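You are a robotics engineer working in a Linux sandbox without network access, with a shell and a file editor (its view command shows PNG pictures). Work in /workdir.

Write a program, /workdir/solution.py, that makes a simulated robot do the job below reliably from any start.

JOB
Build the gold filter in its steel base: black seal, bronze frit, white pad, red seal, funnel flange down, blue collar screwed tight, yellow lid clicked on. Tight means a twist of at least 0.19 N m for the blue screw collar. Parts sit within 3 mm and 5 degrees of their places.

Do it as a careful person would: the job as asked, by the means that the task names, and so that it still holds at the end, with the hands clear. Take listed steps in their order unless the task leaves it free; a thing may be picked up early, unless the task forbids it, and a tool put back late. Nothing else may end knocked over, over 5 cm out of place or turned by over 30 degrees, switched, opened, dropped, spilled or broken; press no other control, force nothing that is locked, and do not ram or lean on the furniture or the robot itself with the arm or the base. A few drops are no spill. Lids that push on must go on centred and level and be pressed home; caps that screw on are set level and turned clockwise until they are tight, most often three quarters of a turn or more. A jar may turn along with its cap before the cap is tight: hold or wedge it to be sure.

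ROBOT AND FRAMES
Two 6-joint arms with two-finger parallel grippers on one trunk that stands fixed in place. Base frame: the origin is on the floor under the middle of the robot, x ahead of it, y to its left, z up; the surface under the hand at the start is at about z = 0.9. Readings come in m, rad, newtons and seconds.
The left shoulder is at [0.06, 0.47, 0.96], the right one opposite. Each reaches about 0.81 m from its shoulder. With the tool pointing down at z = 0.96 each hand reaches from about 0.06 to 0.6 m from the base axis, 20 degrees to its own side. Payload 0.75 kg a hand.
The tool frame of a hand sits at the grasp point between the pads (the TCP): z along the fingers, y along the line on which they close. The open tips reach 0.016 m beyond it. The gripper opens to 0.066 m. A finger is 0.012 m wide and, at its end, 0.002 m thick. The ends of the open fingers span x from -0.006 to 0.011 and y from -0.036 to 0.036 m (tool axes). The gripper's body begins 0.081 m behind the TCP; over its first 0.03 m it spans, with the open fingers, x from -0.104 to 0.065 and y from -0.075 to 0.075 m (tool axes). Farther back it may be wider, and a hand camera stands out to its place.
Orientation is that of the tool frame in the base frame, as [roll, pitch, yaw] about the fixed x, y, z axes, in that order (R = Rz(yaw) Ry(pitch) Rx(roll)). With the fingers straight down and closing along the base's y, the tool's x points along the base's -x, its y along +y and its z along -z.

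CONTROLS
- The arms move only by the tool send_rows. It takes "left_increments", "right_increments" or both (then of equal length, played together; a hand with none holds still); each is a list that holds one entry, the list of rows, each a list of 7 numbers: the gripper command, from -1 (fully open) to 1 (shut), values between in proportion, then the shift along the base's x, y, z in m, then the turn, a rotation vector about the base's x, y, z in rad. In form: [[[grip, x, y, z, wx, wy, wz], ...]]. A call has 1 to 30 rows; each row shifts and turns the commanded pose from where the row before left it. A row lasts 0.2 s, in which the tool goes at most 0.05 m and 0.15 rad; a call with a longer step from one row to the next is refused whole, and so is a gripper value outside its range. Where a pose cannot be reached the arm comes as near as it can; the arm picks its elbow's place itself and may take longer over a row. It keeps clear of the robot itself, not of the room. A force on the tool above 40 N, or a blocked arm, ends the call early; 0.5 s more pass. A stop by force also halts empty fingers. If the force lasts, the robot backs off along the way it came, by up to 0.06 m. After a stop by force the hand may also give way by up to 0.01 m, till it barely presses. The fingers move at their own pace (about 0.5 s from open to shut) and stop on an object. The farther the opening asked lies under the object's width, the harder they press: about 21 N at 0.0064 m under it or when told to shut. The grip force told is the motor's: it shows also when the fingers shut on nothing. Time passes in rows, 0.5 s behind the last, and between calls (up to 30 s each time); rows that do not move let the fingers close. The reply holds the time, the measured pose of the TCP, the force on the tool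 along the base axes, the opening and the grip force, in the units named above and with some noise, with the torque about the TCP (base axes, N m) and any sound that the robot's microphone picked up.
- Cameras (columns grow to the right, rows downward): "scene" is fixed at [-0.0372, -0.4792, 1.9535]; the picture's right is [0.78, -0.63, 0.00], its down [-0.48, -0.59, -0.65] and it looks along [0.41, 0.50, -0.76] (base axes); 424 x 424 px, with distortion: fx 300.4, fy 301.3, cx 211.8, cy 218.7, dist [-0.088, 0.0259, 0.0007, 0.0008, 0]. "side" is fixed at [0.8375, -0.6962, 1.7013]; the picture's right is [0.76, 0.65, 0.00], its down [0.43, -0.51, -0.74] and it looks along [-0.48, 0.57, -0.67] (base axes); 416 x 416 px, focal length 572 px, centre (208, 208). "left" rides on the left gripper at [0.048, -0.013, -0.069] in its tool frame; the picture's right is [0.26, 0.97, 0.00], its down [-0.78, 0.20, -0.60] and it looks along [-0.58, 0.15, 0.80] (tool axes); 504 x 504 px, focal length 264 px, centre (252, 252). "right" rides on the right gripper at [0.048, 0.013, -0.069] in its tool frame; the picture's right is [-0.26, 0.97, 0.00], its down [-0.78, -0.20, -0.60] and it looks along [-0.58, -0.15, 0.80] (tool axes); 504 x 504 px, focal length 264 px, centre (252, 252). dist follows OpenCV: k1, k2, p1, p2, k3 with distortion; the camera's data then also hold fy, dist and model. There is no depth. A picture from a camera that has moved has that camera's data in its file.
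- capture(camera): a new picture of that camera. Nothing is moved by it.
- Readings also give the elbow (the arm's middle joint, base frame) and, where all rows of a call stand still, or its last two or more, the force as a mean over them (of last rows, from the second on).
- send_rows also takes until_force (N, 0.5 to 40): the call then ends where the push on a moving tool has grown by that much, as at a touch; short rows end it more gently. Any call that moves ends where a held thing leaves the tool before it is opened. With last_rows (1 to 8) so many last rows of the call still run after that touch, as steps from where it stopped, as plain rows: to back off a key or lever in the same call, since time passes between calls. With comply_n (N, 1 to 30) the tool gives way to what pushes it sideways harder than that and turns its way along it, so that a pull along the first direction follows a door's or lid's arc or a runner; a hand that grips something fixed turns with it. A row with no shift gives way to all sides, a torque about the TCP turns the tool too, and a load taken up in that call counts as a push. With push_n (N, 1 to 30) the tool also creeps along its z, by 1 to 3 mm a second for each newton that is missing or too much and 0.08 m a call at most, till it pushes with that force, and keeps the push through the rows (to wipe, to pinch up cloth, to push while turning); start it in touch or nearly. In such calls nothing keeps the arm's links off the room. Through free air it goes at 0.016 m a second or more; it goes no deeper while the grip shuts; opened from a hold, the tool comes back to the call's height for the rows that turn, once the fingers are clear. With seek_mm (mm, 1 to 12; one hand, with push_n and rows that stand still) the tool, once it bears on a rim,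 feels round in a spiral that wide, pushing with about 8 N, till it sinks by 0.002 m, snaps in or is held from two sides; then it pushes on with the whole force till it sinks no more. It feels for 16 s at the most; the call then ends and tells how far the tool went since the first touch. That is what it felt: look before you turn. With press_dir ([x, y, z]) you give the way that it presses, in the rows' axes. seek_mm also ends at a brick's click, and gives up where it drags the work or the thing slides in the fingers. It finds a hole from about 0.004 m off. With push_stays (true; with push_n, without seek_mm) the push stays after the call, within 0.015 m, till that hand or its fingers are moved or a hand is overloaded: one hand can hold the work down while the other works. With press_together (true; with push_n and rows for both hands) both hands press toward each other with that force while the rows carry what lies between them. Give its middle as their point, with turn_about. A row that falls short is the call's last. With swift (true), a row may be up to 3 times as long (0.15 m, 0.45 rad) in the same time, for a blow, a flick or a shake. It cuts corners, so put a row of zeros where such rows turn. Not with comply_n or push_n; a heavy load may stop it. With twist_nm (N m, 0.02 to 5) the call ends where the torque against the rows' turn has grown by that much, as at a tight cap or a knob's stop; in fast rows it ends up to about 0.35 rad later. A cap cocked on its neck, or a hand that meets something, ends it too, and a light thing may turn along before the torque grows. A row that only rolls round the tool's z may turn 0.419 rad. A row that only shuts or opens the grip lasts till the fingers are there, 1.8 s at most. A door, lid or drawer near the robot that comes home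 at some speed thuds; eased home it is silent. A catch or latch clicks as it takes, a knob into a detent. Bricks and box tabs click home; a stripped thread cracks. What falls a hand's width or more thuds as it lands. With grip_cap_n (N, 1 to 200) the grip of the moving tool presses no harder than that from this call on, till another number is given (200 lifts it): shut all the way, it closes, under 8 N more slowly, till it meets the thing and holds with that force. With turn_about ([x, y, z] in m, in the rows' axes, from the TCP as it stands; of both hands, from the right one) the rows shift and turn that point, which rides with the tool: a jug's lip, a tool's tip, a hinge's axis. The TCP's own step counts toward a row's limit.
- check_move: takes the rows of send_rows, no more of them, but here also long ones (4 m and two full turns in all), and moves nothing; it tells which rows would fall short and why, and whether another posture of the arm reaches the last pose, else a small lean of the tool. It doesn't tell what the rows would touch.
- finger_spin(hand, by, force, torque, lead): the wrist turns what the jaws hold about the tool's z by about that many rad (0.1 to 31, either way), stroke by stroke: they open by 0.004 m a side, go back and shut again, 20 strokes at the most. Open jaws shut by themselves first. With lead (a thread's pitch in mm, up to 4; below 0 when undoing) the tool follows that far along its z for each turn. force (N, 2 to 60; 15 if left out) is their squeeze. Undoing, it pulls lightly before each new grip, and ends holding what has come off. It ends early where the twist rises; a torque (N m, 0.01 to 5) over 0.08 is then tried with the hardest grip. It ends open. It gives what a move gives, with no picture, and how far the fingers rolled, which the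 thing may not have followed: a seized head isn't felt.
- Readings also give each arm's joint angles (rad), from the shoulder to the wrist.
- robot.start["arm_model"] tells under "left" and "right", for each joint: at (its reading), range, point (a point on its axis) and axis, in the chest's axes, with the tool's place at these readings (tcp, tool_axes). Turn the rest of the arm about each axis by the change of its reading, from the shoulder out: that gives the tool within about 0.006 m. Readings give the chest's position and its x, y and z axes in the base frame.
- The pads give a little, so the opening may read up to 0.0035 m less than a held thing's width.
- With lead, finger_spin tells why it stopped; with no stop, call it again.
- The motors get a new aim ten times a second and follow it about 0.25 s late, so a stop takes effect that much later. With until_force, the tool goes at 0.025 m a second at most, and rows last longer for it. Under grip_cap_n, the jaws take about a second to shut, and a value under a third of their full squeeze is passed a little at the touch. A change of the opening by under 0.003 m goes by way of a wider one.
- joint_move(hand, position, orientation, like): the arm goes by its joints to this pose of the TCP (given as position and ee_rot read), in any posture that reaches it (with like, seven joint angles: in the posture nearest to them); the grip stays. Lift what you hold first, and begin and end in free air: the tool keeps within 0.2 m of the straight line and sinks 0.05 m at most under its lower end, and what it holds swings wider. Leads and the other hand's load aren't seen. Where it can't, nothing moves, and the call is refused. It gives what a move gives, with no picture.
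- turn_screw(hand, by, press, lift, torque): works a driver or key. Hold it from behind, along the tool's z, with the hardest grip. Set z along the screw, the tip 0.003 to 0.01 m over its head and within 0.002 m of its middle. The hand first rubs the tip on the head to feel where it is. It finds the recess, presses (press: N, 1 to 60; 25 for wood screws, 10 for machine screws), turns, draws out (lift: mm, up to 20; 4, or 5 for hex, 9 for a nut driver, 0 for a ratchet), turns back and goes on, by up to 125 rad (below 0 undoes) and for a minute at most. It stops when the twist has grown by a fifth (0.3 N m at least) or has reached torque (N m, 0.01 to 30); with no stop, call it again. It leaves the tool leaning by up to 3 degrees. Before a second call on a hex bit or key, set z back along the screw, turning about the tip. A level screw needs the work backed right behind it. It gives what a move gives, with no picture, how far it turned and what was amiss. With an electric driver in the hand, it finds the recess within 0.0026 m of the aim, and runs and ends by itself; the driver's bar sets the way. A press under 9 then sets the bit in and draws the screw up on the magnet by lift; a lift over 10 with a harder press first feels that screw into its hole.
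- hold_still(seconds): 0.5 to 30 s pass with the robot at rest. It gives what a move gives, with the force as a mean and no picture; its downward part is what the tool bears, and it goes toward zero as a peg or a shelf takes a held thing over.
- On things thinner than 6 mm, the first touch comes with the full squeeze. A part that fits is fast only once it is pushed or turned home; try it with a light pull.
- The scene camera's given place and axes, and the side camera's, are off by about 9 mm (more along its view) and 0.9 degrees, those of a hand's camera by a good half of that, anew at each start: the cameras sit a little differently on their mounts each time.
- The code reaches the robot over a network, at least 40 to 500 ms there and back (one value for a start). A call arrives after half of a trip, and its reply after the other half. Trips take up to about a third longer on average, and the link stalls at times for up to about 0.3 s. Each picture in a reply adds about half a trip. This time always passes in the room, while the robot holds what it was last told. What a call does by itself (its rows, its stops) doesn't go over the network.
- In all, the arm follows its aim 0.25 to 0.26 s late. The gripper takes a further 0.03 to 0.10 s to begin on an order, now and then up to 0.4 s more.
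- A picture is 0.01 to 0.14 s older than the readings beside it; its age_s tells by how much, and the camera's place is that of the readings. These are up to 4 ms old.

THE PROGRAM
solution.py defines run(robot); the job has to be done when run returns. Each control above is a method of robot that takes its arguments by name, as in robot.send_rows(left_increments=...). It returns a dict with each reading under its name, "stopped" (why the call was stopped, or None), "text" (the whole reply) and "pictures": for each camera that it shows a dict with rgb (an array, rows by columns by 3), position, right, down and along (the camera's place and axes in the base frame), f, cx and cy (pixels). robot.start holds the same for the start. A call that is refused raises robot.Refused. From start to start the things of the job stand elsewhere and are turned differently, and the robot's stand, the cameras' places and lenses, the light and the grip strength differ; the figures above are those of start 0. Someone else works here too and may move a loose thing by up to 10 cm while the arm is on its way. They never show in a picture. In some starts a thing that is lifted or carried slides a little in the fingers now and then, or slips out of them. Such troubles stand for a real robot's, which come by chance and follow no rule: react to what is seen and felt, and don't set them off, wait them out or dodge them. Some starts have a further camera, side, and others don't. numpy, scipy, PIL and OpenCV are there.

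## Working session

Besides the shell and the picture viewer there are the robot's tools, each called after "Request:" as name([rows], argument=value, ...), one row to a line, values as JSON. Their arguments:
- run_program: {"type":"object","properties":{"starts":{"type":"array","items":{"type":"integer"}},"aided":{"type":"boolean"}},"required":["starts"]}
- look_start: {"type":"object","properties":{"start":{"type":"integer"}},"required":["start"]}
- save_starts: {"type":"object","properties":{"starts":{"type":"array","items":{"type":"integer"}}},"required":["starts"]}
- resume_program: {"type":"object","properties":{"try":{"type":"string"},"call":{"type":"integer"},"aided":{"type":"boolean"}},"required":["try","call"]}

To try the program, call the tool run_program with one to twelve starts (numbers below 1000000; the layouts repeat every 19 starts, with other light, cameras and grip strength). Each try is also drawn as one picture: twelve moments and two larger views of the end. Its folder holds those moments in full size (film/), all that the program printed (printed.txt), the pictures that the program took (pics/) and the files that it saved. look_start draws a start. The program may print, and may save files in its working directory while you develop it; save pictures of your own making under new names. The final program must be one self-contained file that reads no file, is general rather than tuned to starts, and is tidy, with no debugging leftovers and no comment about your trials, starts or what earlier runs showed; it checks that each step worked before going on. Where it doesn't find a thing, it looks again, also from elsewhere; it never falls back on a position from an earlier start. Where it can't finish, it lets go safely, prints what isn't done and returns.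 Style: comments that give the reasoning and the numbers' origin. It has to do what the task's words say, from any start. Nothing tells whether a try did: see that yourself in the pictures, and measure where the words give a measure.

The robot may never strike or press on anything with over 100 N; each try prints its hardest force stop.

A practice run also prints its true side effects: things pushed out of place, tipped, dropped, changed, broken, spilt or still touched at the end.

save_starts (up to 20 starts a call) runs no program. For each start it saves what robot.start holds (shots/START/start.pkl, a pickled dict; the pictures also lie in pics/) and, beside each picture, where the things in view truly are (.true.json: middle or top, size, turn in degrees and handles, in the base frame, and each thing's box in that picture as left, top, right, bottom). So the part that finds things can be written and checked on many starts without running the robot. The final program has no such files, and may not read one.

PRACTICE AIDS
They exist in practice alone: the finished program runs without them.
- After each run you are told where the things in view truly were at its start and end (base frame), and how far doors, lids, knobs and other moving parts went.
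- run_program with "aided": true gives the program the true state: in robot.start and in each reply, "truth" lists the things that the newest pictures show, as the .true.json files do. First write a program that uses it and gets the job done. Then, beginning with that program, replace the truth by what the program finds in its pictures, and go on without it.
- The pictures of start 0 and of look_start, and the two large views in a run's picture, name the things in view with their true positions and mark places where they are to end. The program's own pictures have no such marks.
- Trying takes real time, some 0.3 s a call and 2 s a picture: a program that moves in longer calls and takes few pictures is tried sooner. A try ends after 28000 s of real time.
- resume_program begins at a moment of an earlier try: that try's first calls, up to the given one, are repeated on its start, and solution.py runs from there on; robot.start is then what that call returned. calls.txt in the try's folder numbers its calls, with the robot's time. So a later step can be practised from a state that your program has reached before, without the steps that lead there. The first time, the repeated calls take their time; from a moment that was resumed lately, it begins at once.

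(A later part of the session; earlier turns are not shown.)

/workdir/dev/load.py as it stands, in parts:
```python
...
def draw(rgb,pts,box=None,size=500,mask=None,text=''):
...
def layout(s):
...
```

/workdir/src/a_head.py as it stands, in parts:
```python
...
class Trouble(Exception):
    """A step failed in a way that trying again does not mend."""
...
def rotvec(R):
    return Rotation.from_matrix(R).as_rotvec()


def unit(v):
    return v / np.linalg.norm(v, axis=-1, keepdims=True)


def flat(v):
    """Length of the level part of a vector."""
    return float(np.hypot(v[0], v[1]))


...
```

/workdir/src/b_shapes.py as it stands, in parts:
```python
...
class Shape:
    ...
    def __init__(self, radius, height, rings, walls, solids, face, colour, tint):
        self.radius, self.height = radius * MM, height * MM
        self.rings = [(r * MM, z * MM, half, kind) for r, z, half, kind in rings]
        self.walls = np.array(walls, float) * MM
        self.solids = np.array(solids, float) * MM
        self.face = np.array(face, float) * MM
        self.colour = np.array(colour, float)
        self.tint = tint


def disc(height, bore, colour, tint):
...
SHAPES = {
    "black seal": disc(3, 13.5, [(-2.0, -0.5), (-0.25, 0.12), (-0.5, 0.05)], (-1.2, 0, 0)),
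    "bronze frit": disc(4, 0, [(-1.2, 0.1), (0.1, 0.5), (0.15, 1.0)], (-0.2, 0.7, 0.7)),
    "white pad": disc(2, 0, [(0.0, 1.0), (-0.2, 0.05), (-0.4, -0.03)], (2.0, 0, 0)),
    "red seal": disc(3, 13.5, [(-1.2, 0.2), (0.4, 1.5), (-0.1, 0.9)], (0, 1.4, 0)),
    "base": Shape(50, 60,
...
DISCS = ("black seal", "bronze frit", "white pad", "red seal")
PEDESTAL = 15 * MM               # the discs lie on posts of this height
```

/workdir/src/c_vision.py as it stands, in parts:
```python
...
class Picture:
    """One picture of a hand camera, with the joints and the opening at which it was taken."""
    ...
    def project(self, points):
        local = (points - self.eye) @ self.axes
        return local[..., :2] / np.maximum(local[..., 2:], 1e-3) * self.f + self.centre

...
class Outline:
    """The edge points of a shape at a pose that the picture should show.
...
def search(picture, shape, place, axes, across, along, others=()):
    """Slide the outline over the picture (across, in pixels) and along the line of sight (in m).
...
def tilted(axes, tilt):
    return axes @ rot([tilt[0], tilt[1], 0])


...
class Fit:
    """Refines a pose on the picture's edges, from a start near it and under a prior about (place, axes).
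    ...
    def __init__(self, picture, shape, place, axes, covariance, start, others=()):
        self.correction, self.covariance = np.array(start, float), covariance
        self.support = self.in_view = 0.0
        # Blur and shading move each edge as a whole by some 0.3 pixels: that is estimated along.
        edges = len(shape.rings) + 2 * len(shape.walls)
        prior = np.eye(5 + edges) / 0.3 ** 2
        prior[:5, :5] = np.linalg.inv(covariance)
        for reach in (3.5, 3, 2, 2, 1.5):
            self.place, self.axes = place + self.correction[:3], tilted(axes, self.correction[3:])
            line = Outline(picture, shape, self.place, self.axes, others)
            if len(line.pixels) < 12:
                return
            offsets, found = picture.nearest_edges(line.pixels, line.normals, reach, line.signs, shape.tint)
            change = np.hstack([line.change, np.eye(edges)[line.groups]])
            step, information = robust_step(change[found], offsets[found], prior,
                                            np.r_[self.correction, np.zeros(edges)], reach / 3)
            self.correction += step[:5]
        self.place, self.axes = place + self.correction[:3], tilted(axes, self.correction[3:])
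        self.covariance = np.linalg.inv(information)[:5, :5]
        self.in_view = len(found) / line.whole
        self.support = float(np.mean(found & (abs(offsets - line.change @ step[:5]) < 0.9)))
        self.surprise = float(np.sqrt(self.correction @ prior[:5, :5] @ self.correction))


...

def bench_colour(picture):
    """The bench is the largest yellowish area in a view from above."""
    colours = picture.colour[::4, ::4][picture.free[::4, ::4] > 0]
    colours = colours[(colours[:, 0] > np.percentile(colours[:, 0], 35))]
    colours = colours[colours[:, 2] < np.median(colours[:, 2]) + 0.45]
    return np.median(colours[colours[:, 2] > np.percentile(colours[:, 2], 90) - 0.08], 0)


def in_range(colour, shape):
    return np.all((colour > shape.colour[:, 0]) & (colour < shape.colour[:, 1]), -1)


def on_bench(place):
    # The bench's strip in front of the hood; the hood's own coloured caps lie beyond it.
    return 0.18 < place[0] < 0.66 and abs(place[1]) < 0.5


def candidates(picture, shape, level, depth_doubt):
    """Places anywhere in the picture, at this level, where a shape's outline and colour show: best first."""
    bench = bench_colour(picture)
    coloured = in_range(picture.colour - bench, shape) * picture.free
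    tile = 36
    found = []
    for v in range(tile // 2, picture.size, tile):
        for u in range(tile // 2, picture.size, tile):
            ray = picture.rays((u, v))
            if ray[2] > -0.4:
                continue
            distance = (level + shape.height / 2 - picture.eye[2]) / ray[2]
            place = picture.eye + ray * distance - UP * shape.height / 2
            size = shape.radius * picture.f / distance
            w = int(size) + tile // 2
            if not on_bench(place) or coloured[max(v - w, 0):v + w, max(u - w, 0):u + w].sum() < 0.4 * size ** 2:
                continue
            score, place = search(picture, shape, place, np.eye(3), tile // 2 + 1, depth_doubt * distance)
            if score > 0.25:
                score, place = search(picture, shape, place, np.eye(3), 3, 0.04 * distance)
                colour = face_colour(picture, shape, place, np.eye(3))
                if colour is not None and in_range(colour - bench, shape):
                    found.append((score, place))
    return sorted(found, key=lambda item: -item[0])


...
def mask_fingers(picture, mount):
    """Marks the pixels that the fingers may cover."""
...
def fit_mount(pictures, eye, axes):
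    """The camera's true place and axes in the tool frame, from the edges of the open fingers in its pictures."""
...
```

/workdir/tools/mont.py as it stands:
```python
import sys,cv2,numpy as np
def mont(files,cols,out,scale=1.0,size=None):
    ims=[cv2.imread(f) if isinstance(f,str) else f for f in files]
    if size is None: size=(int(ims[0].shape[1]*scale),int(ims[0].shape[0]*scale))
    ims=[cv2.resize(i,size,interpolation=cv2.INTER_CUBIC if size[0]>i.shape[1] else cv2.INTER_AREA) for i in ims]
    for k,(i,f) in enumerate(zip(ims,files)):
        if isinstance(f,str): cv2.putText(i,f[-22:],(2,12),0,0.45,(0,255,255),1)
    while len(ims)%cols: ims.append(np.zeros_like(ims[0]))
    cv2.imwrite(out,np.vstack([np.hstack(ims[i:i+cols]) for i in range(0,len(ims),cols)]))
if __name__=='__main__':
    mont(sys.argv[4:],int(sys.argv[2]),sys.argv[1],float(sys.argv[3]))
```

```bash
cd /workdir/src && cat > d_arm.py <<'E'

# ---------------------------------------------------------------- the arms

JOINTS = [0, 1, 3, 4, 5, 6]      # the readings list seven angles; the third is a placeholder
ELBOW, ROLL = 2, 5
# Friction lets a joint rest this far (rad) behind its command; measured by reversing each joint.
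PLAY = np.array([3, 12, 7, 1.5, 3.5, 2]) * 1e-3
FULL_OPENING = 0.066
OPEN, SHUT = -1.0, 1.0


def grip_for(opening):
    return float(np.clip(1 - 2 * opening / FULL_OPENING, OPEN, SHUT))


class Arm:
    """One arm. Poses are true ones as far as they are known: of the readings plus their estimated errors."""

    def __init__(self, robot, side):
        self.robot, self.side = robot, side
        start = robot.start
        model = start["arm_model"][side]
        chest, turned = np.array(start["chest position"]), np.array(start["chest axes"]).T
        self.at = np.array(model["at"])[JOINTS]
        self.axis = unit(np.array(model["axis"])[JOINTS] @ turned.T)
        self.point = np.array(model["point"])[JOINTS] @ turned.T + chest
        self.tcp = turned @ model["tcp"] + chest
        self.tool = Rotation.from_matrix(turned @ np.array(model["tool_axes"]).T).as_matrix()
        self.limits = np.array(model["range"])[JOINTS]
        self.shoulder = self.point[1]
        self.offset = np.zeros(6)        # the readings' lasting error
        self.flex = np.zeros(6)          # and the part of it that changes with the posture
        self.lag = np.zeros(6)           # where each command stands within its joint's play, -1 to 1
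        self.grip = OPEN
        self.read(start)
        self.last_seen_from = self.joints
        camera = start["pictures"][side]
        place, axes = self.forward(self.joints)[:2]
        given = np.column_stack([camera["right"], camera["down"], camera["along"]])
        self.mount = ((camera["position"] - place) @ axes, Rotation.from_matrix(axes.T @ given).as_matrix())

    def read(self, reply):
        self.reply = reply
        self.joints = np.array(reply[self.side + "_joint angles"])[JOINTS]
        self.opening = reply[self.side + "_gripper_width"]

    def forward(self, joints):
        """Place and axes of the tool at these angles, with each joint's axis and a point on it."""
        R, t = np.eye(3), np.zeros(3)
        axes, points = [], []
        for axis, point, turn in zip(self.axis, self.point, joints - self.at):
            axes.append(R @ axis)
            points.append(R @ point + t)
            step = rot(axis * turn)
            t = t + R @ (point - step @ point)
            R = R @ step
        return R @ self.tcp + t, R @ self.tool, np.array(axes), np.array(points)

    def true(self, joints=None):
        return self.forward((self.joints if joints is None else joints) + self.offset + self.flex)

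    def pose(self, point=(0, 0, 0)):
        """Where a point of the tool frame is now, and the tool's axes."""
        place, axes = self.true()[:2]
        return place + axes @ point, axes

    def solve(self, place, axes, point=(0, 0, 0), near=None):
        """The readings at which a point of the tool frame has this pose; None if it is out of reach."""
        joints = (self.joints if near is None else near).copy()
        for _ in range(50):
            at, turned, spins, pivots = self.true(joints)
            at = at + turned @ point
            miss = np.r_[place - at, rotvec(axes @ turned.T)]
            if abs(miss).max() < 1e-5:
                inside = (joints > self.limits[:, 0] + 0.05) & (joints < self.limits[:, 1] - 0.05)
                return joints if inside.all() else None
            J = np.hstack([np.cross(spins, at - pivots), spins]).T
            step = np.linalg.solve(J.T @ J + 1e-6 * np.eye(6), J.T @ miss)
            joints += step * min(1, 0.3 / abs(step).max())
            joints[ELBOW] = max(joints[ELBOW], 0.05)
        return None

    def heading(self, place):
        return float(np.arctan2(*(place - self.shoulder)[1::-1]))

    def rows(self, commands):
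        """The rows that lead through these commanded angles."""
        poses = [self.forward(command)[:2] for command in commands]
        return [[self.grip, *(b[0] - a[0]), *rotvec(b[1] @ a[1].T)] for a, b in zip(poses, poses[1:])]

    def send(self, rows, **options):
        self.read(self.robot.send_rows(**{self.side + "_increments": [np.array(rows, float).tolist()]}, **options))
        return self.reply

    def follow(self, path, **options):
        """Goes through these joint readings, a row each. Returns why it was stopped, or None.

        A joint that turns back stands still until its command has crossed its play, which would
        bend the path by up to 15 mm. So the play is taken up first, and wherever a joint turns back.
        """
        for first in range(0, len(path), 26):
            before, lag = self.joints, self.lag
            commands = [before + lag * PLAY]
            last = before if first == 0 else path[first - 1]
            for k, joints in enumerate(path[first:first + 26]):
                lag = np.where(abs(joints - last) > 3e-4, np.sign(joints - last), lag)
                if k == 0:
                    commands.append(before + lag * PLAY)
                commands.append(joints + lag * PLAY)
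                last = joints
            if abs(last - before).max() < 0.03 and not options:
                # The controller overlooks very small steps; a brief roll of the wrist makes it solve anew.
                commands += [commands[-1] + np.eye(6)[ROLL] * turn for turn in (0.04, -0.04, 0)]
            stopped = self.send(self.rows(commands), **options)["stopped"]
            self.lag = np.clip((commands[-1] - self.joints) / PLAY, -1, 1)
            if stopped:
                return stopped
        return None

    def line(self, place, axes, point=(0, 0, 0), pace=0.03, start=None):
        """Joint readings along the straight way to a pose, with at most the pace (m) to a row."""
        joints = self.joints if start is None else start
        here, turned = self.true(joints)[:2]
        here = here + turned @ point
        turn = rotvec(axes @ turned.T)
        count = int(max(np.linalg.norm(place - here) / pace, np.linalg.norm(turn) / min(0.11, 8 * pace))) + 1
        path = []
        for share in np.arange(1, count + 1) / count:
            joints = self.solve(here + share * (place - here), rot(share * turn) @ turned, point, joints)
            if joints is None:
                raise Trouble(f"the {self.side} arm does not reach {np.round(place, 3)}")
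            path.append(joints)
        return path

    def go(self, place, axes, point=(0, 0, 0), pace=0.03, **options):
        return self.follow(self.line(place, axes, point, pace), **options)

    def shift(self, by, pace=0.02, **options):
        place, axes = self.pose()
        return self.go(place + by, axes, pace=pace, **options)

    def settle(self, place, axes, point, sideways, upright):
        """Corrects by the readings till the point is within these distances of the place. Returns its miss.

        The big joints move in jerks of a millimetre or two at the hand, the wrist's in a third of that.
        So once the height is right, the wrist alone mends the rest, for a fraction of a degree of tilt.
        """
        for attempt in range(9):
            at, turned, spins, pivots = self.true()
            at = at + turned @ point
            miss = place - at
            coarse = abs(miss[2]) > upright or flat(miss) > 3.5 * MM or np.linalg.norm(rotvec(axes @ turned.T)) > 2 * DEG
            if attempt == 8 or not coarse and flat(miss) < sideways:
                return miss
            if coarse:
                stopped = self.go(place, axes, point, pace=0.01)
            else:
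                J = np.cross(spins, at - pivots).T[:2]
                ease = np.array([0.02, 0, 0, 1, 1, 0])
                stopped = self.follow([self.joints + ease * (J.T @ np.linalg.solve(J * ease @ J.T, miss[:2]))])
            if stopped:
                return place - self.pose(point)[0]

    def set_grip(self, grip, **options):
        self.grip = grip
        self.send([[grip, 0, 0, 0, 0, 0, 0]], **options)

    def capture(self):
        return Picture(self.robot.capture(camera=self.side)["pictures"][self.side], self.joints, self.opening)

E
cat > e_world.py <<'E'

# ---------------------------------------------------------------- what is where

OFFSET_SPREAD = 2.0 * DEG        # per joint: the hand is "2 to 6 degrees" from its reading
FLEX_SPREAD = 0.45 * DEG         # per joint: what is left when lasting offsets are fitted over many postures
TICK_SPREAD = 0.0005             # rad: the encoders count in steps of 0.0015
FIT_FLOOR = np.diag(np.repeat([0.15 * MM, 0.15 * DEG], [3, 2]) ** 2)     # no single fit is trusted more


class Thing:
    """A part: the middle of its underside and its axes, in the base frame or in its holder's tool frame."""

    def __init__(self, name, index):
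        self.name, self.shape, self.index = name, SHAPES[name], index
        self.place, self.axes = np.zeros(3), np.eye(3)
        self.holder, self.known = None, False

    def pose(self):
        if self.holder is None:
            return self.place, self.axes
        at, turned = self.holder.pose(self.place)
        return at, turned @ self.axes

    def point(self, height):
        place, axes = self.pose()
        return place + axes[:, 2] * height


class World:
    """A Kalman filter over both arms' joint errors and each part's place and tilt."""

    def __init__(self, arms):
        self.arms = arms
        self.offsets = {arm: 12 * k + np.arange(6) for k, arm in enumerate(arms)}
        self.things = {name: Thing(name, 12 * len(arms) + 5 * k + np.arange(5)) for k, name in enumerate(SHAPES)}
        spread = np.tile(np.repeat([OFFSET_SPREAD, FLEX_SPREAD], 6), len(arms))
        self.P = np.diag(np.r_[spread, np.zeros(5 * len(SHAPES))] ** 2)

    def put(self, thing, place, axes, sideways, upright, tilt, holder=None):
        """Starts a part's estimate afresh at this pose (base frame), with these doubts."""
        if holder is not None:
            at, turned = holder.pose()
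            place, axes = (place - at) @ turned, turned.T @ axes
        thing.place, thing.axes, thing.holder, thing.known = np.array(place), np.array(axes), holder, True
        self.P[thing.index, :] = self.P[:, thing.index] = 0
        self.doubt(thing, sideways, upright, tilt)

    def doubt(self, thing, sideways, upright, tilt):
        self.P[thing.index, thing.index] += np.array([sideways, sideways, upright, tilt, tilt]) ** 2

    def prepare(self, arm, picture):
        """Lets the flex drift with the move since the arm's last picture, and places the camera."""
        moved = np.linalg.norm(picture.joints - arm.last_seen_from)
        arm.last_seen_from = picture.joints
        kept = np.exp(-(moved / 0.8) ** 2)
        flex = self.offsets[arm] + 6
        arm.flex = arm.flex * kept
        self.P[flex, :] *= kept
        self.P[:, flex] *= kept
        self.P[flex, flex] += (1 - kept ** 2) * FLEX_SPREAD ** 2 + TICK_SPREAD ** 2
        mask_fingers(picture, arm.mount)
        self.aim(arm, picture)

    @staticmethod
    def aim(arm, picture):
        place, axes = arm.true(picture.joints)[:2]
        picture.eye, picture.axes = place + axes @ arm.mount[0], axes @ arm.mount[1]

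    def others(self, thing):
        place = thing.pose()[0]
        near = [(other.shape, *other.pose()) for other in self.things.values() if other.known and other is not thing]
        return [item for item in near if flat(item[1] - place) < 0.15]

    def sensitivity(self, arm, picture, thing):
        """How the part's pose, as this camera sees it, changes with the filter's state."""
        place, axes = thing.pose()
        _, turned, spins, pivots = arm.true(picture.joints)
        H = np.zeros((5, len(self.P)))
        H[:, thing.index] = np.eye(5)
        if thing.holder is arm:
            H[:3, thing.index[:3]] = turned
        else:
            H[:, self.offsets[arm]] = H[:, self.offsets[arm] + 6] = -np.hstack(
                [np.cross(spins, place - pivots), spins @ axes[:, :2]]).T
        return H

    def measure(self, arm, picture, thing, tilts=((0, 0),)):
        """The best fit of a part near its expected pose. The filter is left as it is."""
        place, axes = thing.pose()
        H = self.sensitivity(arm, picture, thing)
        S = H @ self.P @ H.T + FIT_FLOOR
        sight = place - picture.eye
        distance = np.linalg.norm(sight)
        sideways = np.eye(3) - np.outer(sight, sight) / distance ** 2
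        across = 3 * np.sqrt(np.linalg.eigvalsh(sideways @ S[:3, :3] @ sideways)[-1]) * picture.f / distance
        along = 3 * np.sqrt(sight @ S[:3, :3] @ sight) / distance
        others = self.others(thing)
        fits = []
        for tilt in tilts:
            shift = search(picture, thing.shape, place, tilted(axes, tilt), np.clip(across, 3, 60),
                           min(along, 0.15 * distance), others)[1] - place
            start = np.r_[shift, tilt + S[3:, :3] @ np.linalg.solve(S[:3, :3], shift)]
            fits.append(Fit(picture, thing.shape, place, axes, S, start, others))
        fit = max(fits, key=lambda f: f.support - 0.01 * f.surprise)
        fit.sensitivity, fit.expected = H, S
        return fit

    def accept(self, arm, picture, fit):
        gain = self.P @ fit.sensitivity.T @ np.linalg.inv(fit.expected)
        self.P -= gain @ (fit.expected - fit.covariance) @ gain.T
        self.P = (self.P + self.P.T) / 2
        step = gain @ fit.correction
        for each, index in self.offsets.items():
            each.offset, each.flex = each.offset + step[index], each.flex + step[index + 6]
        for thing in self.things.values():
            thing.place, thing.axes = thing.place + step[thing.index[:3]], tilted(thing.axes, step[thing.index[3:]])
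        self.aim(arm, picture)

    def track(self, arm, picture, thing, tilts=((0, 0),)):
        """Looks for a part where it is expected, and learns from it if it is there."""
        fit = self.measure(arm, picture, thing, tilts)
        seen = fit.in_view > 0.35 and fit.support > thing.shape.support and fit.surprise < 6
        if seen:
            self.accept(arm, picture, fit)
        return seen

    def discover(self, arm, picture, thing, level, level_doubt=0.5 * MM):
        """Looks for a part all over the picture."""
        taken = [other for other in self.things.values() if other.known and other is not thing and other.holder is None]
        for score, place in candidates(picture, thing.shape, level, 0.08)[:4]:
            if score > thing.shape.likeness and all(flat(place - other.place) > 0.7 * (thing.shape.radius + other.shape.radius)
                                                    for other in taken):
                ray = place - picture.eye
                self.put(thing, picture.eye + ray * (level - picture.eye[2]) / ray[2], np.eye(3), 0.01, level_doubt, 0.2 * DEG)
                if self.track(arm, picture, thing):
                    return True
        thing.known = False
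        return False

E
python - <<'E'
s=open('c_vision.py').read()
s=s.replace("self.support = self.in_view = 0.0","self.support = self.in_view = self.surprise = 0.0")
open('c_vision.py','w').write(s)
s=open('b_shapes.py').read()
s=s.replace("        self.tint = tint\n","        self.tint = tint\n        self.support, self.likeness = 0.6, 0.4\n")
open('b_shapes.py','w').write(s)
E
cd ..; cat > /tmp/t2.py <<'E'
exec(open('/workdir/dev/load.py').read())
class R: pass
import collections
stats=collections.defaultdict(list)
for s in range(19,29):
    log=pickle.load(open(f'runs/008_start{s}/log.pkl','rb')); r=R(); r.start=log[0]['start']; T=layout(s)
    A={k:Arm(r,k) for k in ('right','left')}; W=World(list(A.values())); t0=time.time()
    for side,a in A.items():
        P=[Picture(r.start['pictures'][side],a.joints,a.opening)]
        for e in log:
            if e['kind']=='pic' and e['side']==side: a.read(e['r']); P.append(Picture(e['pic'],a.joints,a.opening))
        a.mount=fit_mount(P,*a.mount)
        for p in P:
            W.prepare(a,p)
            for n in ('collar','lid','bronze frit','red seal','black seal','white pad','base','funnel'):
                th=W.things[n]
                if th.known: W.track(a,p,th)
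            for n in ('collar','lid','bronze frit','red seal','black seal','white pad','base','funnel'):
                th=W.things[n]; lev=BENCH+(PEDESTAL if n in DISCS else 0)
                if n not in T: continue
                C=candidates(p,th.shape,lev,0.08)
                onl=lambda c:p.eye+(c-p.eye)*(lev-p.eye[2])/(c[2]-p.eye[2])
                good=[c[0] for c in C if flat(onl(c[1])-T[n])<0.04]; bad=[c for c in C if flat(onl(c[1])-T[n])>0.06]
                L=Outline(p,th.shape,T[n],np.eye(3)); vis=len(L.pixels)/max(L.whole,1)
                if vis>0.8: stats[n,'good'].append(round(max(good+[0]),2))
                if bad: stats[n,'bad'].append(round(bad[0][0],2))
                if not th.known: W.discover(a,p,th,lev)
    print(s,round(time.time()-t0),{n:(((th.place-T[n])*1000).round().astype(int).tolist() if th.known and n in T else th.known) for n,th in W.things.items()})
for k in sorted(stats): print(k,sorted(stats[k]))
E
python /tmp/t2.py
```

```text
19 11 {'black seal': [232, -405, 0], 'bronze frit': [2, -2, 0], 'white pad': [297, -435, 0], 'red seal': [2, 0, 0], 'base': [-10, -1, 1], 'funnel': [-4, 1, -1], 'collar': [-2, -1, 0], 'lid': [-3, -2, 0]}
20 11 {'black seal': [3, 6, 0], 'bronze frit': [3, 5, 0], 'white pad': [370, -279, 0], 'red seal': [4, 5, 0], 'base': [1, 3, 0], 'funnel': [1, 1, 0], 'collar': [0, 2, 0], 'lid': [0, 1, 0]}
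21 12 {'black seal': [-1, -19, 0], 'bronze frit': [-37, 44, 0], 'white pad': [337, -270, 0], 'red seal': False, 'base': [14, -14, -1], 'funnel': [2, -11, 0], 'collar': [-6, -8, 1], 'lid': [2, -23, 0]}
22 13 {'black seal': [8, 2, 0], 'bronze frit': [6, 0, 0], 'white pad': [322, -381, 0], 'red seal': [9, 0, 0], 'base': [4, 4, 0], 'funnel': [3, -1, 0], 'collar': [-5, 1, 1], 'lid': [-1, -2, 0]}
23 11 {'black seal': [9, -2, 0], 'bronze frit': [11, -3, 0], 'white pad': [11, -1, 0], 'red seal': [12, -2, 0], 'base': [8, -4, 0], 'funnel': [8, -6, 0], 'collar': [5, -3, 0], 'lid': [8, -2, 0]}
24 15 {'black seal': [3, 1, 0], 'bronze frit': [4, 1, 0], 'white pad': [-40, -248, 0], 'red seal': False, 'base': [359, 169, 0], 'funnel': [3, -1, 0], 'collar': [2, 0, 0], 'lid': [4, -1, 0]}
25 15 {'black seal': [-3, -45, 0], 'bronze frit': [-18, 20, 0], 'white pad': [3, -41, 0], 'red seal': False, 'base': [-16, -38, 0], 'funnel': [4, -3, 0], 'collar': [4, -6, 0], 'lid': [0, -2, 0]}
26 18 {'black seal': [-4, 0, 0], 'bronze frit': [-2, 0, 0], 'white pad': [60, -289, 0], 'red seal': [-2, 1, 0], 'base': False, 'funnel': [-1, 0, 0], 'collar': [-1, 0, 0], 'lid': [-3, -2, 0]}
27 13 {'black seal': [14, 0, 0], 'bronze frit': [15, -3, 0], 'white pad': [15, 0, 1], 'red seal': [17, -1, 0], 'base': [12, -3, 0], 'funnel': [8, -4, 0], 'collar': [12, -6, 0], 'lid': [5, -5, 0]}
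28 12 {'black seal': [206, -166, 0], 'bronze frit': [5, -1, 0], 'white pad': [284, -565, 0], 'red seal': [7, 0, 0], 'base': [5, -4, 0], 'funnel': [3, -2, 0], 'collar': [2, -5, 0], 'lid': [1, -5, 0]}
('base', 'bad') [0.32, 0.32, 0.35, 0.36, 0.36, 0.37, 0.38, 0.39, 0.4, 0.4, 0.4, 0.41, 0.42, 0.42, 0.43, 0.44, 0.44, 0.44, 0.44, 0.44, 0.44, 0.44, 0.45, 0.45, 0.45, 0.46, 0.46, 0.48, 0.48, 0.48, 0.49, 0.49, 0.5, 0.5, 0.5, 0.5, 0.51, 0.52, 0.52, 0.53, 0.54, 0.55, 0.55, 0.55, 0.56, 0.57, 0.58, 0.59, 0.6, 0.62, 0.64, 0.66, 0.67, 0.68, 0.68, 0.69, 0.71, 0.73, 0.9]
('base', 'good') [0, 0, 0.65, 0.7, 0.71, 0.72, 0.74, 0.77, 0.77, 0.79, 0.8, 0.81, 0.82, 0.83, 0.85, 0.9]
('black seal', 'bad') [0.27, 0.32, 0.34, 0.35, 0.36, 0.36, 0.36, 0.37, 0.37, 0.37, 0.38, 0.38, 0.39, 0.39, 0.39, 0.4, 0.4, 0.4, 0.4, 0.4, 0.42, 0.42, 0.43, 0.43, 0.43, 0.44, 0.44, 0.48, 0.49, 0.5, 0.51, 0.51, 0.52, 0.53, 0.54, 0.56, 0.56, 0.57, 0.57, 0.58, 0.58, 0.58, 0.6, 0.6, 0.6, 0.61, 0.62, 0.63, 0.66, 0.67, 0.67, 0.68, 0.68, 0.7, 0.71, 0.76, 0.97, 0.98, 0.99]
('black seal', 'good') [0, 0, 0, 0, 0, 0, 0.97, 0.99, 0.99, 0.99, 1.0, 1.0, 1.0, 1.0, 1.0, 1.0, 1.0, 1.0, 1.0, 1.0, 1.0, 1.0, 1.0, 1.0, 1.0, 1.0, 1.0, 1.0, 1.0, 1.0]
('bronze frit', 'bad') [0.96, 1.0, 1.0]
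('bronze frit', 'good') [0, 0, 0, 0, 0.96, 1.0, 1.0, 1.0, 1.0, 1.0, 1.0, 1.0, 1.0, 1.0, 1.0, 1.0, 1.0, 1.0, 1.0, 1.0, 1.0, 1.0, 1.0, 1.0, 1.0, 1.0, 1.0, 1.0]
('collar', 'bad') [0.91]
('collar', 'good') [0, 0.91, 0.98, 0.99, 0.99, 0.99, 0.99, 1.0, 1.0, 1.0, 1.0, 1.0, 1.0, 1.0, 1.0, 1.0, 1.0, 1.0, 1.0, 1.0, 1.0, 1.0, 1.0, 1.0, 1.0, 1.0, 1.0]
('funnel', 'bad') [0.31, 0.32, 0.35, 0.39, 0.4, 0.4, 0.41, 0.41, 0.42, 0.42, 0.42, 0.43, 0.43, 0.43, 0.44, 0.44, 0.44, 0.44, 0.45, 0.45, 0.45, 0.45, 0.45, 0.46, 0.46, 0.46, 0.46, 0.46, 0.46, 0.47, 0.47, 0.47, 0.48, 0.48, 0.48, 0.49, 0.49, 0.5, 0.5, 0.5, 0.5, 0.5, 0.51, 0.52, 0.52, 0.52, 0.53, 0.53, 0.53, 0.53, 0.54, 0.55, 0.58, 0.6, 0.6, 0.6, 0.63, 0.67]
('funnel', 'good') [0.58, 0.63, 0.67, 0.68, 0.68, 0.71, 0.73, 0.74, 0.74, 0.75, 0.78, 0.79, 0.79, 0.81, 0.85, 0.86, 0.86, 0.9, 0.91, 0.92, 0.93]
('lid', 'bad') [0.54, 0.56, 0.65, 0.67, 0.67, 0.68, 0.68, 0.69, 0.7, 0.71, 0.74, 0.74, 0.74, 0.75, 0.75, 0.79, 0.8, 0.8, 0.84, 0.87, 0.88, 0.88, 0.92, 0.93, 0.94, 0.96, 0.98]
('lid', 'good') [0, 0.98, 0.99, 0.99, 0.99, 1.0, 1.0, 1.0, 1.0, 1.0, 1.0, 1.0, 1.0, 1.0, 1.0, 1.0, 1.0, 1.0, 1.0, 1.0, 1.0, 1.0, 1.0, 1.0, 1.0, 1.0, 1.0]
('red seal', 'bad') [1.0, 1.0]
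('red seal', 'good') [0, 0, 0, 0, 0, 1.0, 1.0, 1.0, 1.0, 1.0, 1.0, 1.0, 1.0, 1.0, 1.0, 1.0, 1.0, 1.0, 1.0, 1.0, 1.0, 1.0, 1.0, 1.0, 1.0, 1.0, 1.0]
('white pad', 'bad') [0.38, 0.38, 0.42, 0.43, 0.44, 0.45, 0.51, 0.53, 0.58, 0.58, 0.65, 0.65, 0.67, 0.67, 0.67, 0.69, 0.72, 0.73, 0.74, 0.74, 0.74, 0.74, 0.75, 0.75, 0.76, 0.76, 0.76, 0.77, 0.79, 0.79, 0.8, 0.8, 0.8, 0.8, 0.81, 0.82, 0.83, 0.83, 0.84, 0.85, 0.85, 0.85, 0.85, 0.85, 0.87, 0.87, 0.88, 0.89, 0.9, 0.91, 0.91, 0.91, 0.93, 0.93, 0.98, 0.99, 1.0, 1.0, 1.0]
('white pad', 'good') [0, 0, 0, 0, 0, 1.0, 1.0, 1.0, 1.0, 1.0, 1.0, 1.0, 1.0, 1.0, 1.0, 1.0, 1.0, 1.0, 1.0, 1.0, 1.0, 1.0, 1.0, 1.0, 1.0, 1.0]
```

```bash
cd /workdir; python - <<'E'
s=open('src/c_vision.py').read()
i=s.index('def bench_colour'); j=s.index('def in_range')
s=s[:i]+'''def find_bench(picture):
    """The bench's colour and the area that it spans: the convex hull of the large beige patches."""
    colours = picture.colour[::4, ::4][picture.free[::4, ::4] > 0]
    colours = colours[colours[:, 0] > np.percentile(colours[:, 0], 35)]
    colours = colours[colours[:, 2] < np.median(colours[:, 2]) + 0.45]           # not the lid or the frit
    bench = np.median(colours[colours[:, 2] > np.percentile(colours[:, 2], 90) - 0.08], 0)
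    beige = np.all(abs(picture.colour - bench) < (0.45, 0.06, 0.08), -1) * picture.free
    beige = cv2.morphologyEx(beige, cv2.MORPH_OPEN, np.ones((9, 9), np.uint8))
    _, labels, stats, _ = cv2.connectedComponentsWithStats(beige)
    large = np.flatnonzero(stats[1:, cv2.CC_STAT_AREA] > 1500) + 1
    area = np.zeros_like(beige)
    if len(large):
        cv2.fillConvexPoly(area, cv2.convexHull(cv2.findNonZero(np.isin(labels, large).astype(np.uint8))), 1)
    return bench, area


'''+s[j:]
i=s.index('def on_bench'); j=s.index('def candidates')
s=s[:i]+s[j:]
s=s.replace('''    bench = bench_colour(picture)
    coloured = in_range(picture.colour - bench, shape) * picture.free
''','''    bench, area = find_bench(picture)
    coloured = in_range(picture.colour - bench, shape) * picture.free * area
''').replace("if not on_bench(place) or coloured[","if coloured[")
s=s.replace('''                if colour is not None and in_range(colour - bench, shape):''','''                u0, v0 = np.clip(picture.project(place), 0, picture.size - 1).astype(int)
                if colour is not None and in_range(colour - bench, shape) and area[v0, u0]:''')
open('src/c_vision.py','w').write(s)
E
cat > /tmp/t2.py <<'E'
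exec(open('/workdir/dev/load.py').read())
class R: pass
import collections
ORD=('collar','lid','red seal','bronze frit','black seal','white pad','base','funnel')
stats=collections.defaultdict(list); ims=[]
for n in ORD[:6]: SHAPES[n].likeness=0.85
for n in ORD[6:]: SHAPES[n].likeness=0.6
for s in range(19,29):
    log=pickle.load(open(f'runs/008_start{s}/log.pkl','rb')); r=R(); r.start=log[0]['start']; T=layout(s)
    A={k:Arm(r,k) for k in ('right','left')}; W=World(list(A.values())); t0=time.time()
    for side,a in A.items():
        P=[Picture(r.start['pictures'][side],a.joints,a.opening)]
        for e in log:
            if e['kind']=='pic' and e['side']==side: a.read(e['r']); P.append(Picture(e['pic'],a.joints,a.opening))
        a.mount=fit_mount(P,*a.mount)
        for ip,p in enumerate(P):
            W.prepare(a,p)
            for n in ORD:
                th=W.things[n]
                if th.known:
                    f=W.measure(a,p,th)
                    if f.in_view>.35: stats[n,'sup'].append((round(f.support,2),round(f.surprise,1)))
                    W.track(a,p,th)
            for n in ORD:
                th=W.things[n]; lev=BENCH+(PEDESTAL if n in DISCS else 0)
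                if not th.known: W.discover(a,p,th,lev)
            for n in ORD:
                th=W.things[n]; lev=BENCH+(PEDESTAL if n in DISCS else 0)
                if n not in T: continue
                C=candidates(p,th.shape,lev,0.08)
                onl=lambda c:p.eye+(c-p.eye)*(lev-p.eye[2])/(c[2]-p.eye[2])
                good=[c[0] for c in C if flat(onl(c[1])-T[n])<0.045]; bad=[c for c in C if flat(onl(c[1])-T[n])>0.045 and c[0]>.5]
                L=Outline(p,th.shape,T[n],np.eye(3)); vis=len(L.pixels)/max(L.whole,1)
                if vis>0.8: stats[n,'good'].append(round(max(good+[0]),2))
                if bad: stats[n,'bad'].append(round(bad[0][0],2))
                if bad and bad[0][0]>th.shape.likeness: ims.append(draw(p.rgb,[Outline(p,th.shape,bad[0][1],np.eye(3)).pixels],box=(252,252,504),size=350,mask=find_bench(p)[1],text=f'{s} {side}{ip} bad {n} {bad[0][0]:.2f}'))
                elif vis>.8 and max(good+[0])<th.shape.likeness: ims.append(draw(p.rgb,[L.pixels],box=(252,252,504),size=350,mask=find_bench(p)[1],text=f'{s} {side}{ip} miss {n}'))
    print(s,round(time.time()-t0),{n[:5]:(((th.place-T[n])*1000).round().astype(int).tolist()[:2] if th.known and n in T else th.known) for n,th in W.things.items()})
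for k in sorted(stats):
    v=sorted(stats[k]); print(k,len(v),v[:7] if k[1]!='bad' else v[-8:])
print(len(ims)); mont(ims[:16],4,'view/a.png')
E
python /tmp/t2.py
```

```text
19 11 {'black': [3, 0], 'bronz': [5, 0], 'white': [3, 0], 'red s': [3, 0], 'base': [7, 0], 'funne': [6, -1], 'colla': [6, -2], 'lid': [5, -1]}
20 11 {'black': [0, 2], 'bronz': [0, 1], 'white': [1, 3], 'red s': [1, 1], 'base': [-2, 0], 'funne': [-1, -2], 'colla': [-2, -1], 'lid': [-2, -2]}
21 10 {'black': [-6, 4], 'bronz': [-6, 4], 'white': [-7, 4], 'red s': [-7, 5], 'base': [9, -9], 'funne': [0, -7], 'colla': [-6, -5], 'lid': [0, -16]}
22 10 {'black': [0, 0], 'bronz': [-1, 1], 'white': [-1, 0], 'red s': [-1, 0], 'base': [1, 7], 'funne': [0, 2], 'colla': [-8, 4], 'lid': [-4, 1]}
23 9 {'black': [9, -2], 'bronz': [11, -3], 'white': [11, -2], 'red s': [12, -2], 'base': [8, -4], 'funne': [8, -6], 'colla': [5, -4], 'lid': [8, -3]}
24 9 {'black': [-1, 1], 'bronz': [-1, 1], 'white': False, 'red s': False, 'base': [1, 0], 'funne': [2, -3], 'colla': [-1, 1], 'lid': [2, 0]}
25 10 {'black': [4, -1], 'bronz': [7, 0], 'white': [5, 2], 'red s': [6, 2], 'base': [2, -1], 'funne': [0, 0], 'colla': [0, -2], 'lid': [-2, 1]}
26 12 {'black': [0, 3], 'bronz': [2, 4], 'white': [59, -288], 'red s': [1, 5], 'base': False, 'funne': [4, 5], 'colla': [-1, 1], 'lid': [2, 3]}
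27 10 {'black': [13, 0], 'bronz': [14, -2], 'white': [14, 0], 'red s': [16, -1], 'base': [11, -3], 'funne': [8, -3], 'colla': [12, -5], 'lid': [5, -4]}
28 9 {'black': [3, 1], 'bronz': [4, 1], 'white': [4, 2], 'red s': [5, 2], 'base': [5, -1], 'funne': [3, 0], 'colla': [3, -2], 'lid': [2, -2]}
('base', 'bad') 10 [0.52, 0.53, 0.54, 0.57, 0.58, 0.62, 0.66, 0.69]
('base', 'good') 17 [0, 0.64, 0.71, 0.71, 0.71, 0.75, 0.76]
('base', 'sup') 21 [(0.24, 2.5), (0.24, 3.8), (0.49, 1.4), (0.53, 3.2), (0.7, 1.4), (0.71, 2.4), (0.72, 1.3)]
('black seal', 'bad') 23 [0.66, 0.66, 0.67, 0.67, 0.7, 0.96, 0.98, 0.99]
('black seal', 'good') 31 [0, 0, 0, 0.96, 0.99, 1.0, 1.0]
('black seal', 'sup') 23 [(0.2, 1.6), (0.28, 1.6), (0.31, 1.5), (0.93, 1.3), (0.95, 0.6), (0.96, 0.3), (0.98, 0.4)]
('bronze frit', 'bad') 3 [0.94, 1.0, 1.0]
('bronze frit', 'good') 27 [0, 0, 1.0, 1.0, 1.0, 1.0, 1.0]
('bronze frit', 'sup') 17 [(0.72, 0.5), (0.81, 0.8), (0.83, 1.9), (0.85, 0.6), (0.87, 0.7), (0.94, 1.2), (0.97, 0.6)]
('collar', 'good') 28 [0, 0.91, 0.94, 0.98, 0.98, 0.99, 0.99]
('collar', 'sup') 22 [(0.13, 0.8), (0.15, 1.7), (0.81, 1.6), (0.82, 2.2), (0.83, 1.4), (0.83, 1.5), (0.84, 2.8)]
('funnel', 'bad') 12 [0.53, 0.53, 0.54, 0.57, 0.6, 0.6, 0.63, 0.65]
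('funnel', 'good') 20 [0.58, 0.64, 0.67, 0.68, 0.68, 0.72, 0.73]
('funnel', 'sup') 17 [(0.71, 1.3), (0.74, 0.8), (0.76, 0.4), (0.77, 0.4), (0.77, 1.9), (0.78, 1.3), (0.8, 1.0)]
('lid', 'bad') 26 [0.82, 0.87, 0.91, 0.93, 0.93, 0.94, 0.96, 0.98]
('lid', 'good') 26 [0, 0.98, 0.99, 0.99, 1.0, 1.0, 1.0]
('lid', 'sup') 20 [(0.74, 0.7), (0.79, 0.7), (0.89, 1.2), (0.92, 0.3), (0.94, 0.3), (0.94, 0.7), (0.94, 0.9)]
('red seal', 'bad') 2 [1.0, 1.0]
('red seal', 'good') 29 [0, 0, 0, 1.0, 1.0, 1.0, 1.0]
('red seal', 'sup') 17 [(0.92, 1.8), (0.95, 1.9), (0.97, 0.5), (1.0, 0.5), (1.0, 0.5), (1.0, 0.5), (1.0, 0.6)]
('white pad', 'bad') 41 [0.86, 0.87, 0.89, 0.93, 0.95, 1.0, 1.0, 1.0]
('white pad', 'good') 27 [0, 0, 0, 1.0, 1.0, 1.0, 1.0]
('white pad', 'sup') 18 [(0.31, 1.9), (0.45, 2.0), (1.0, 0.2), (1.0, 0.4), (1.0, 0.5), (1.0, 0.5), (1.0, 0.6)]
36
```

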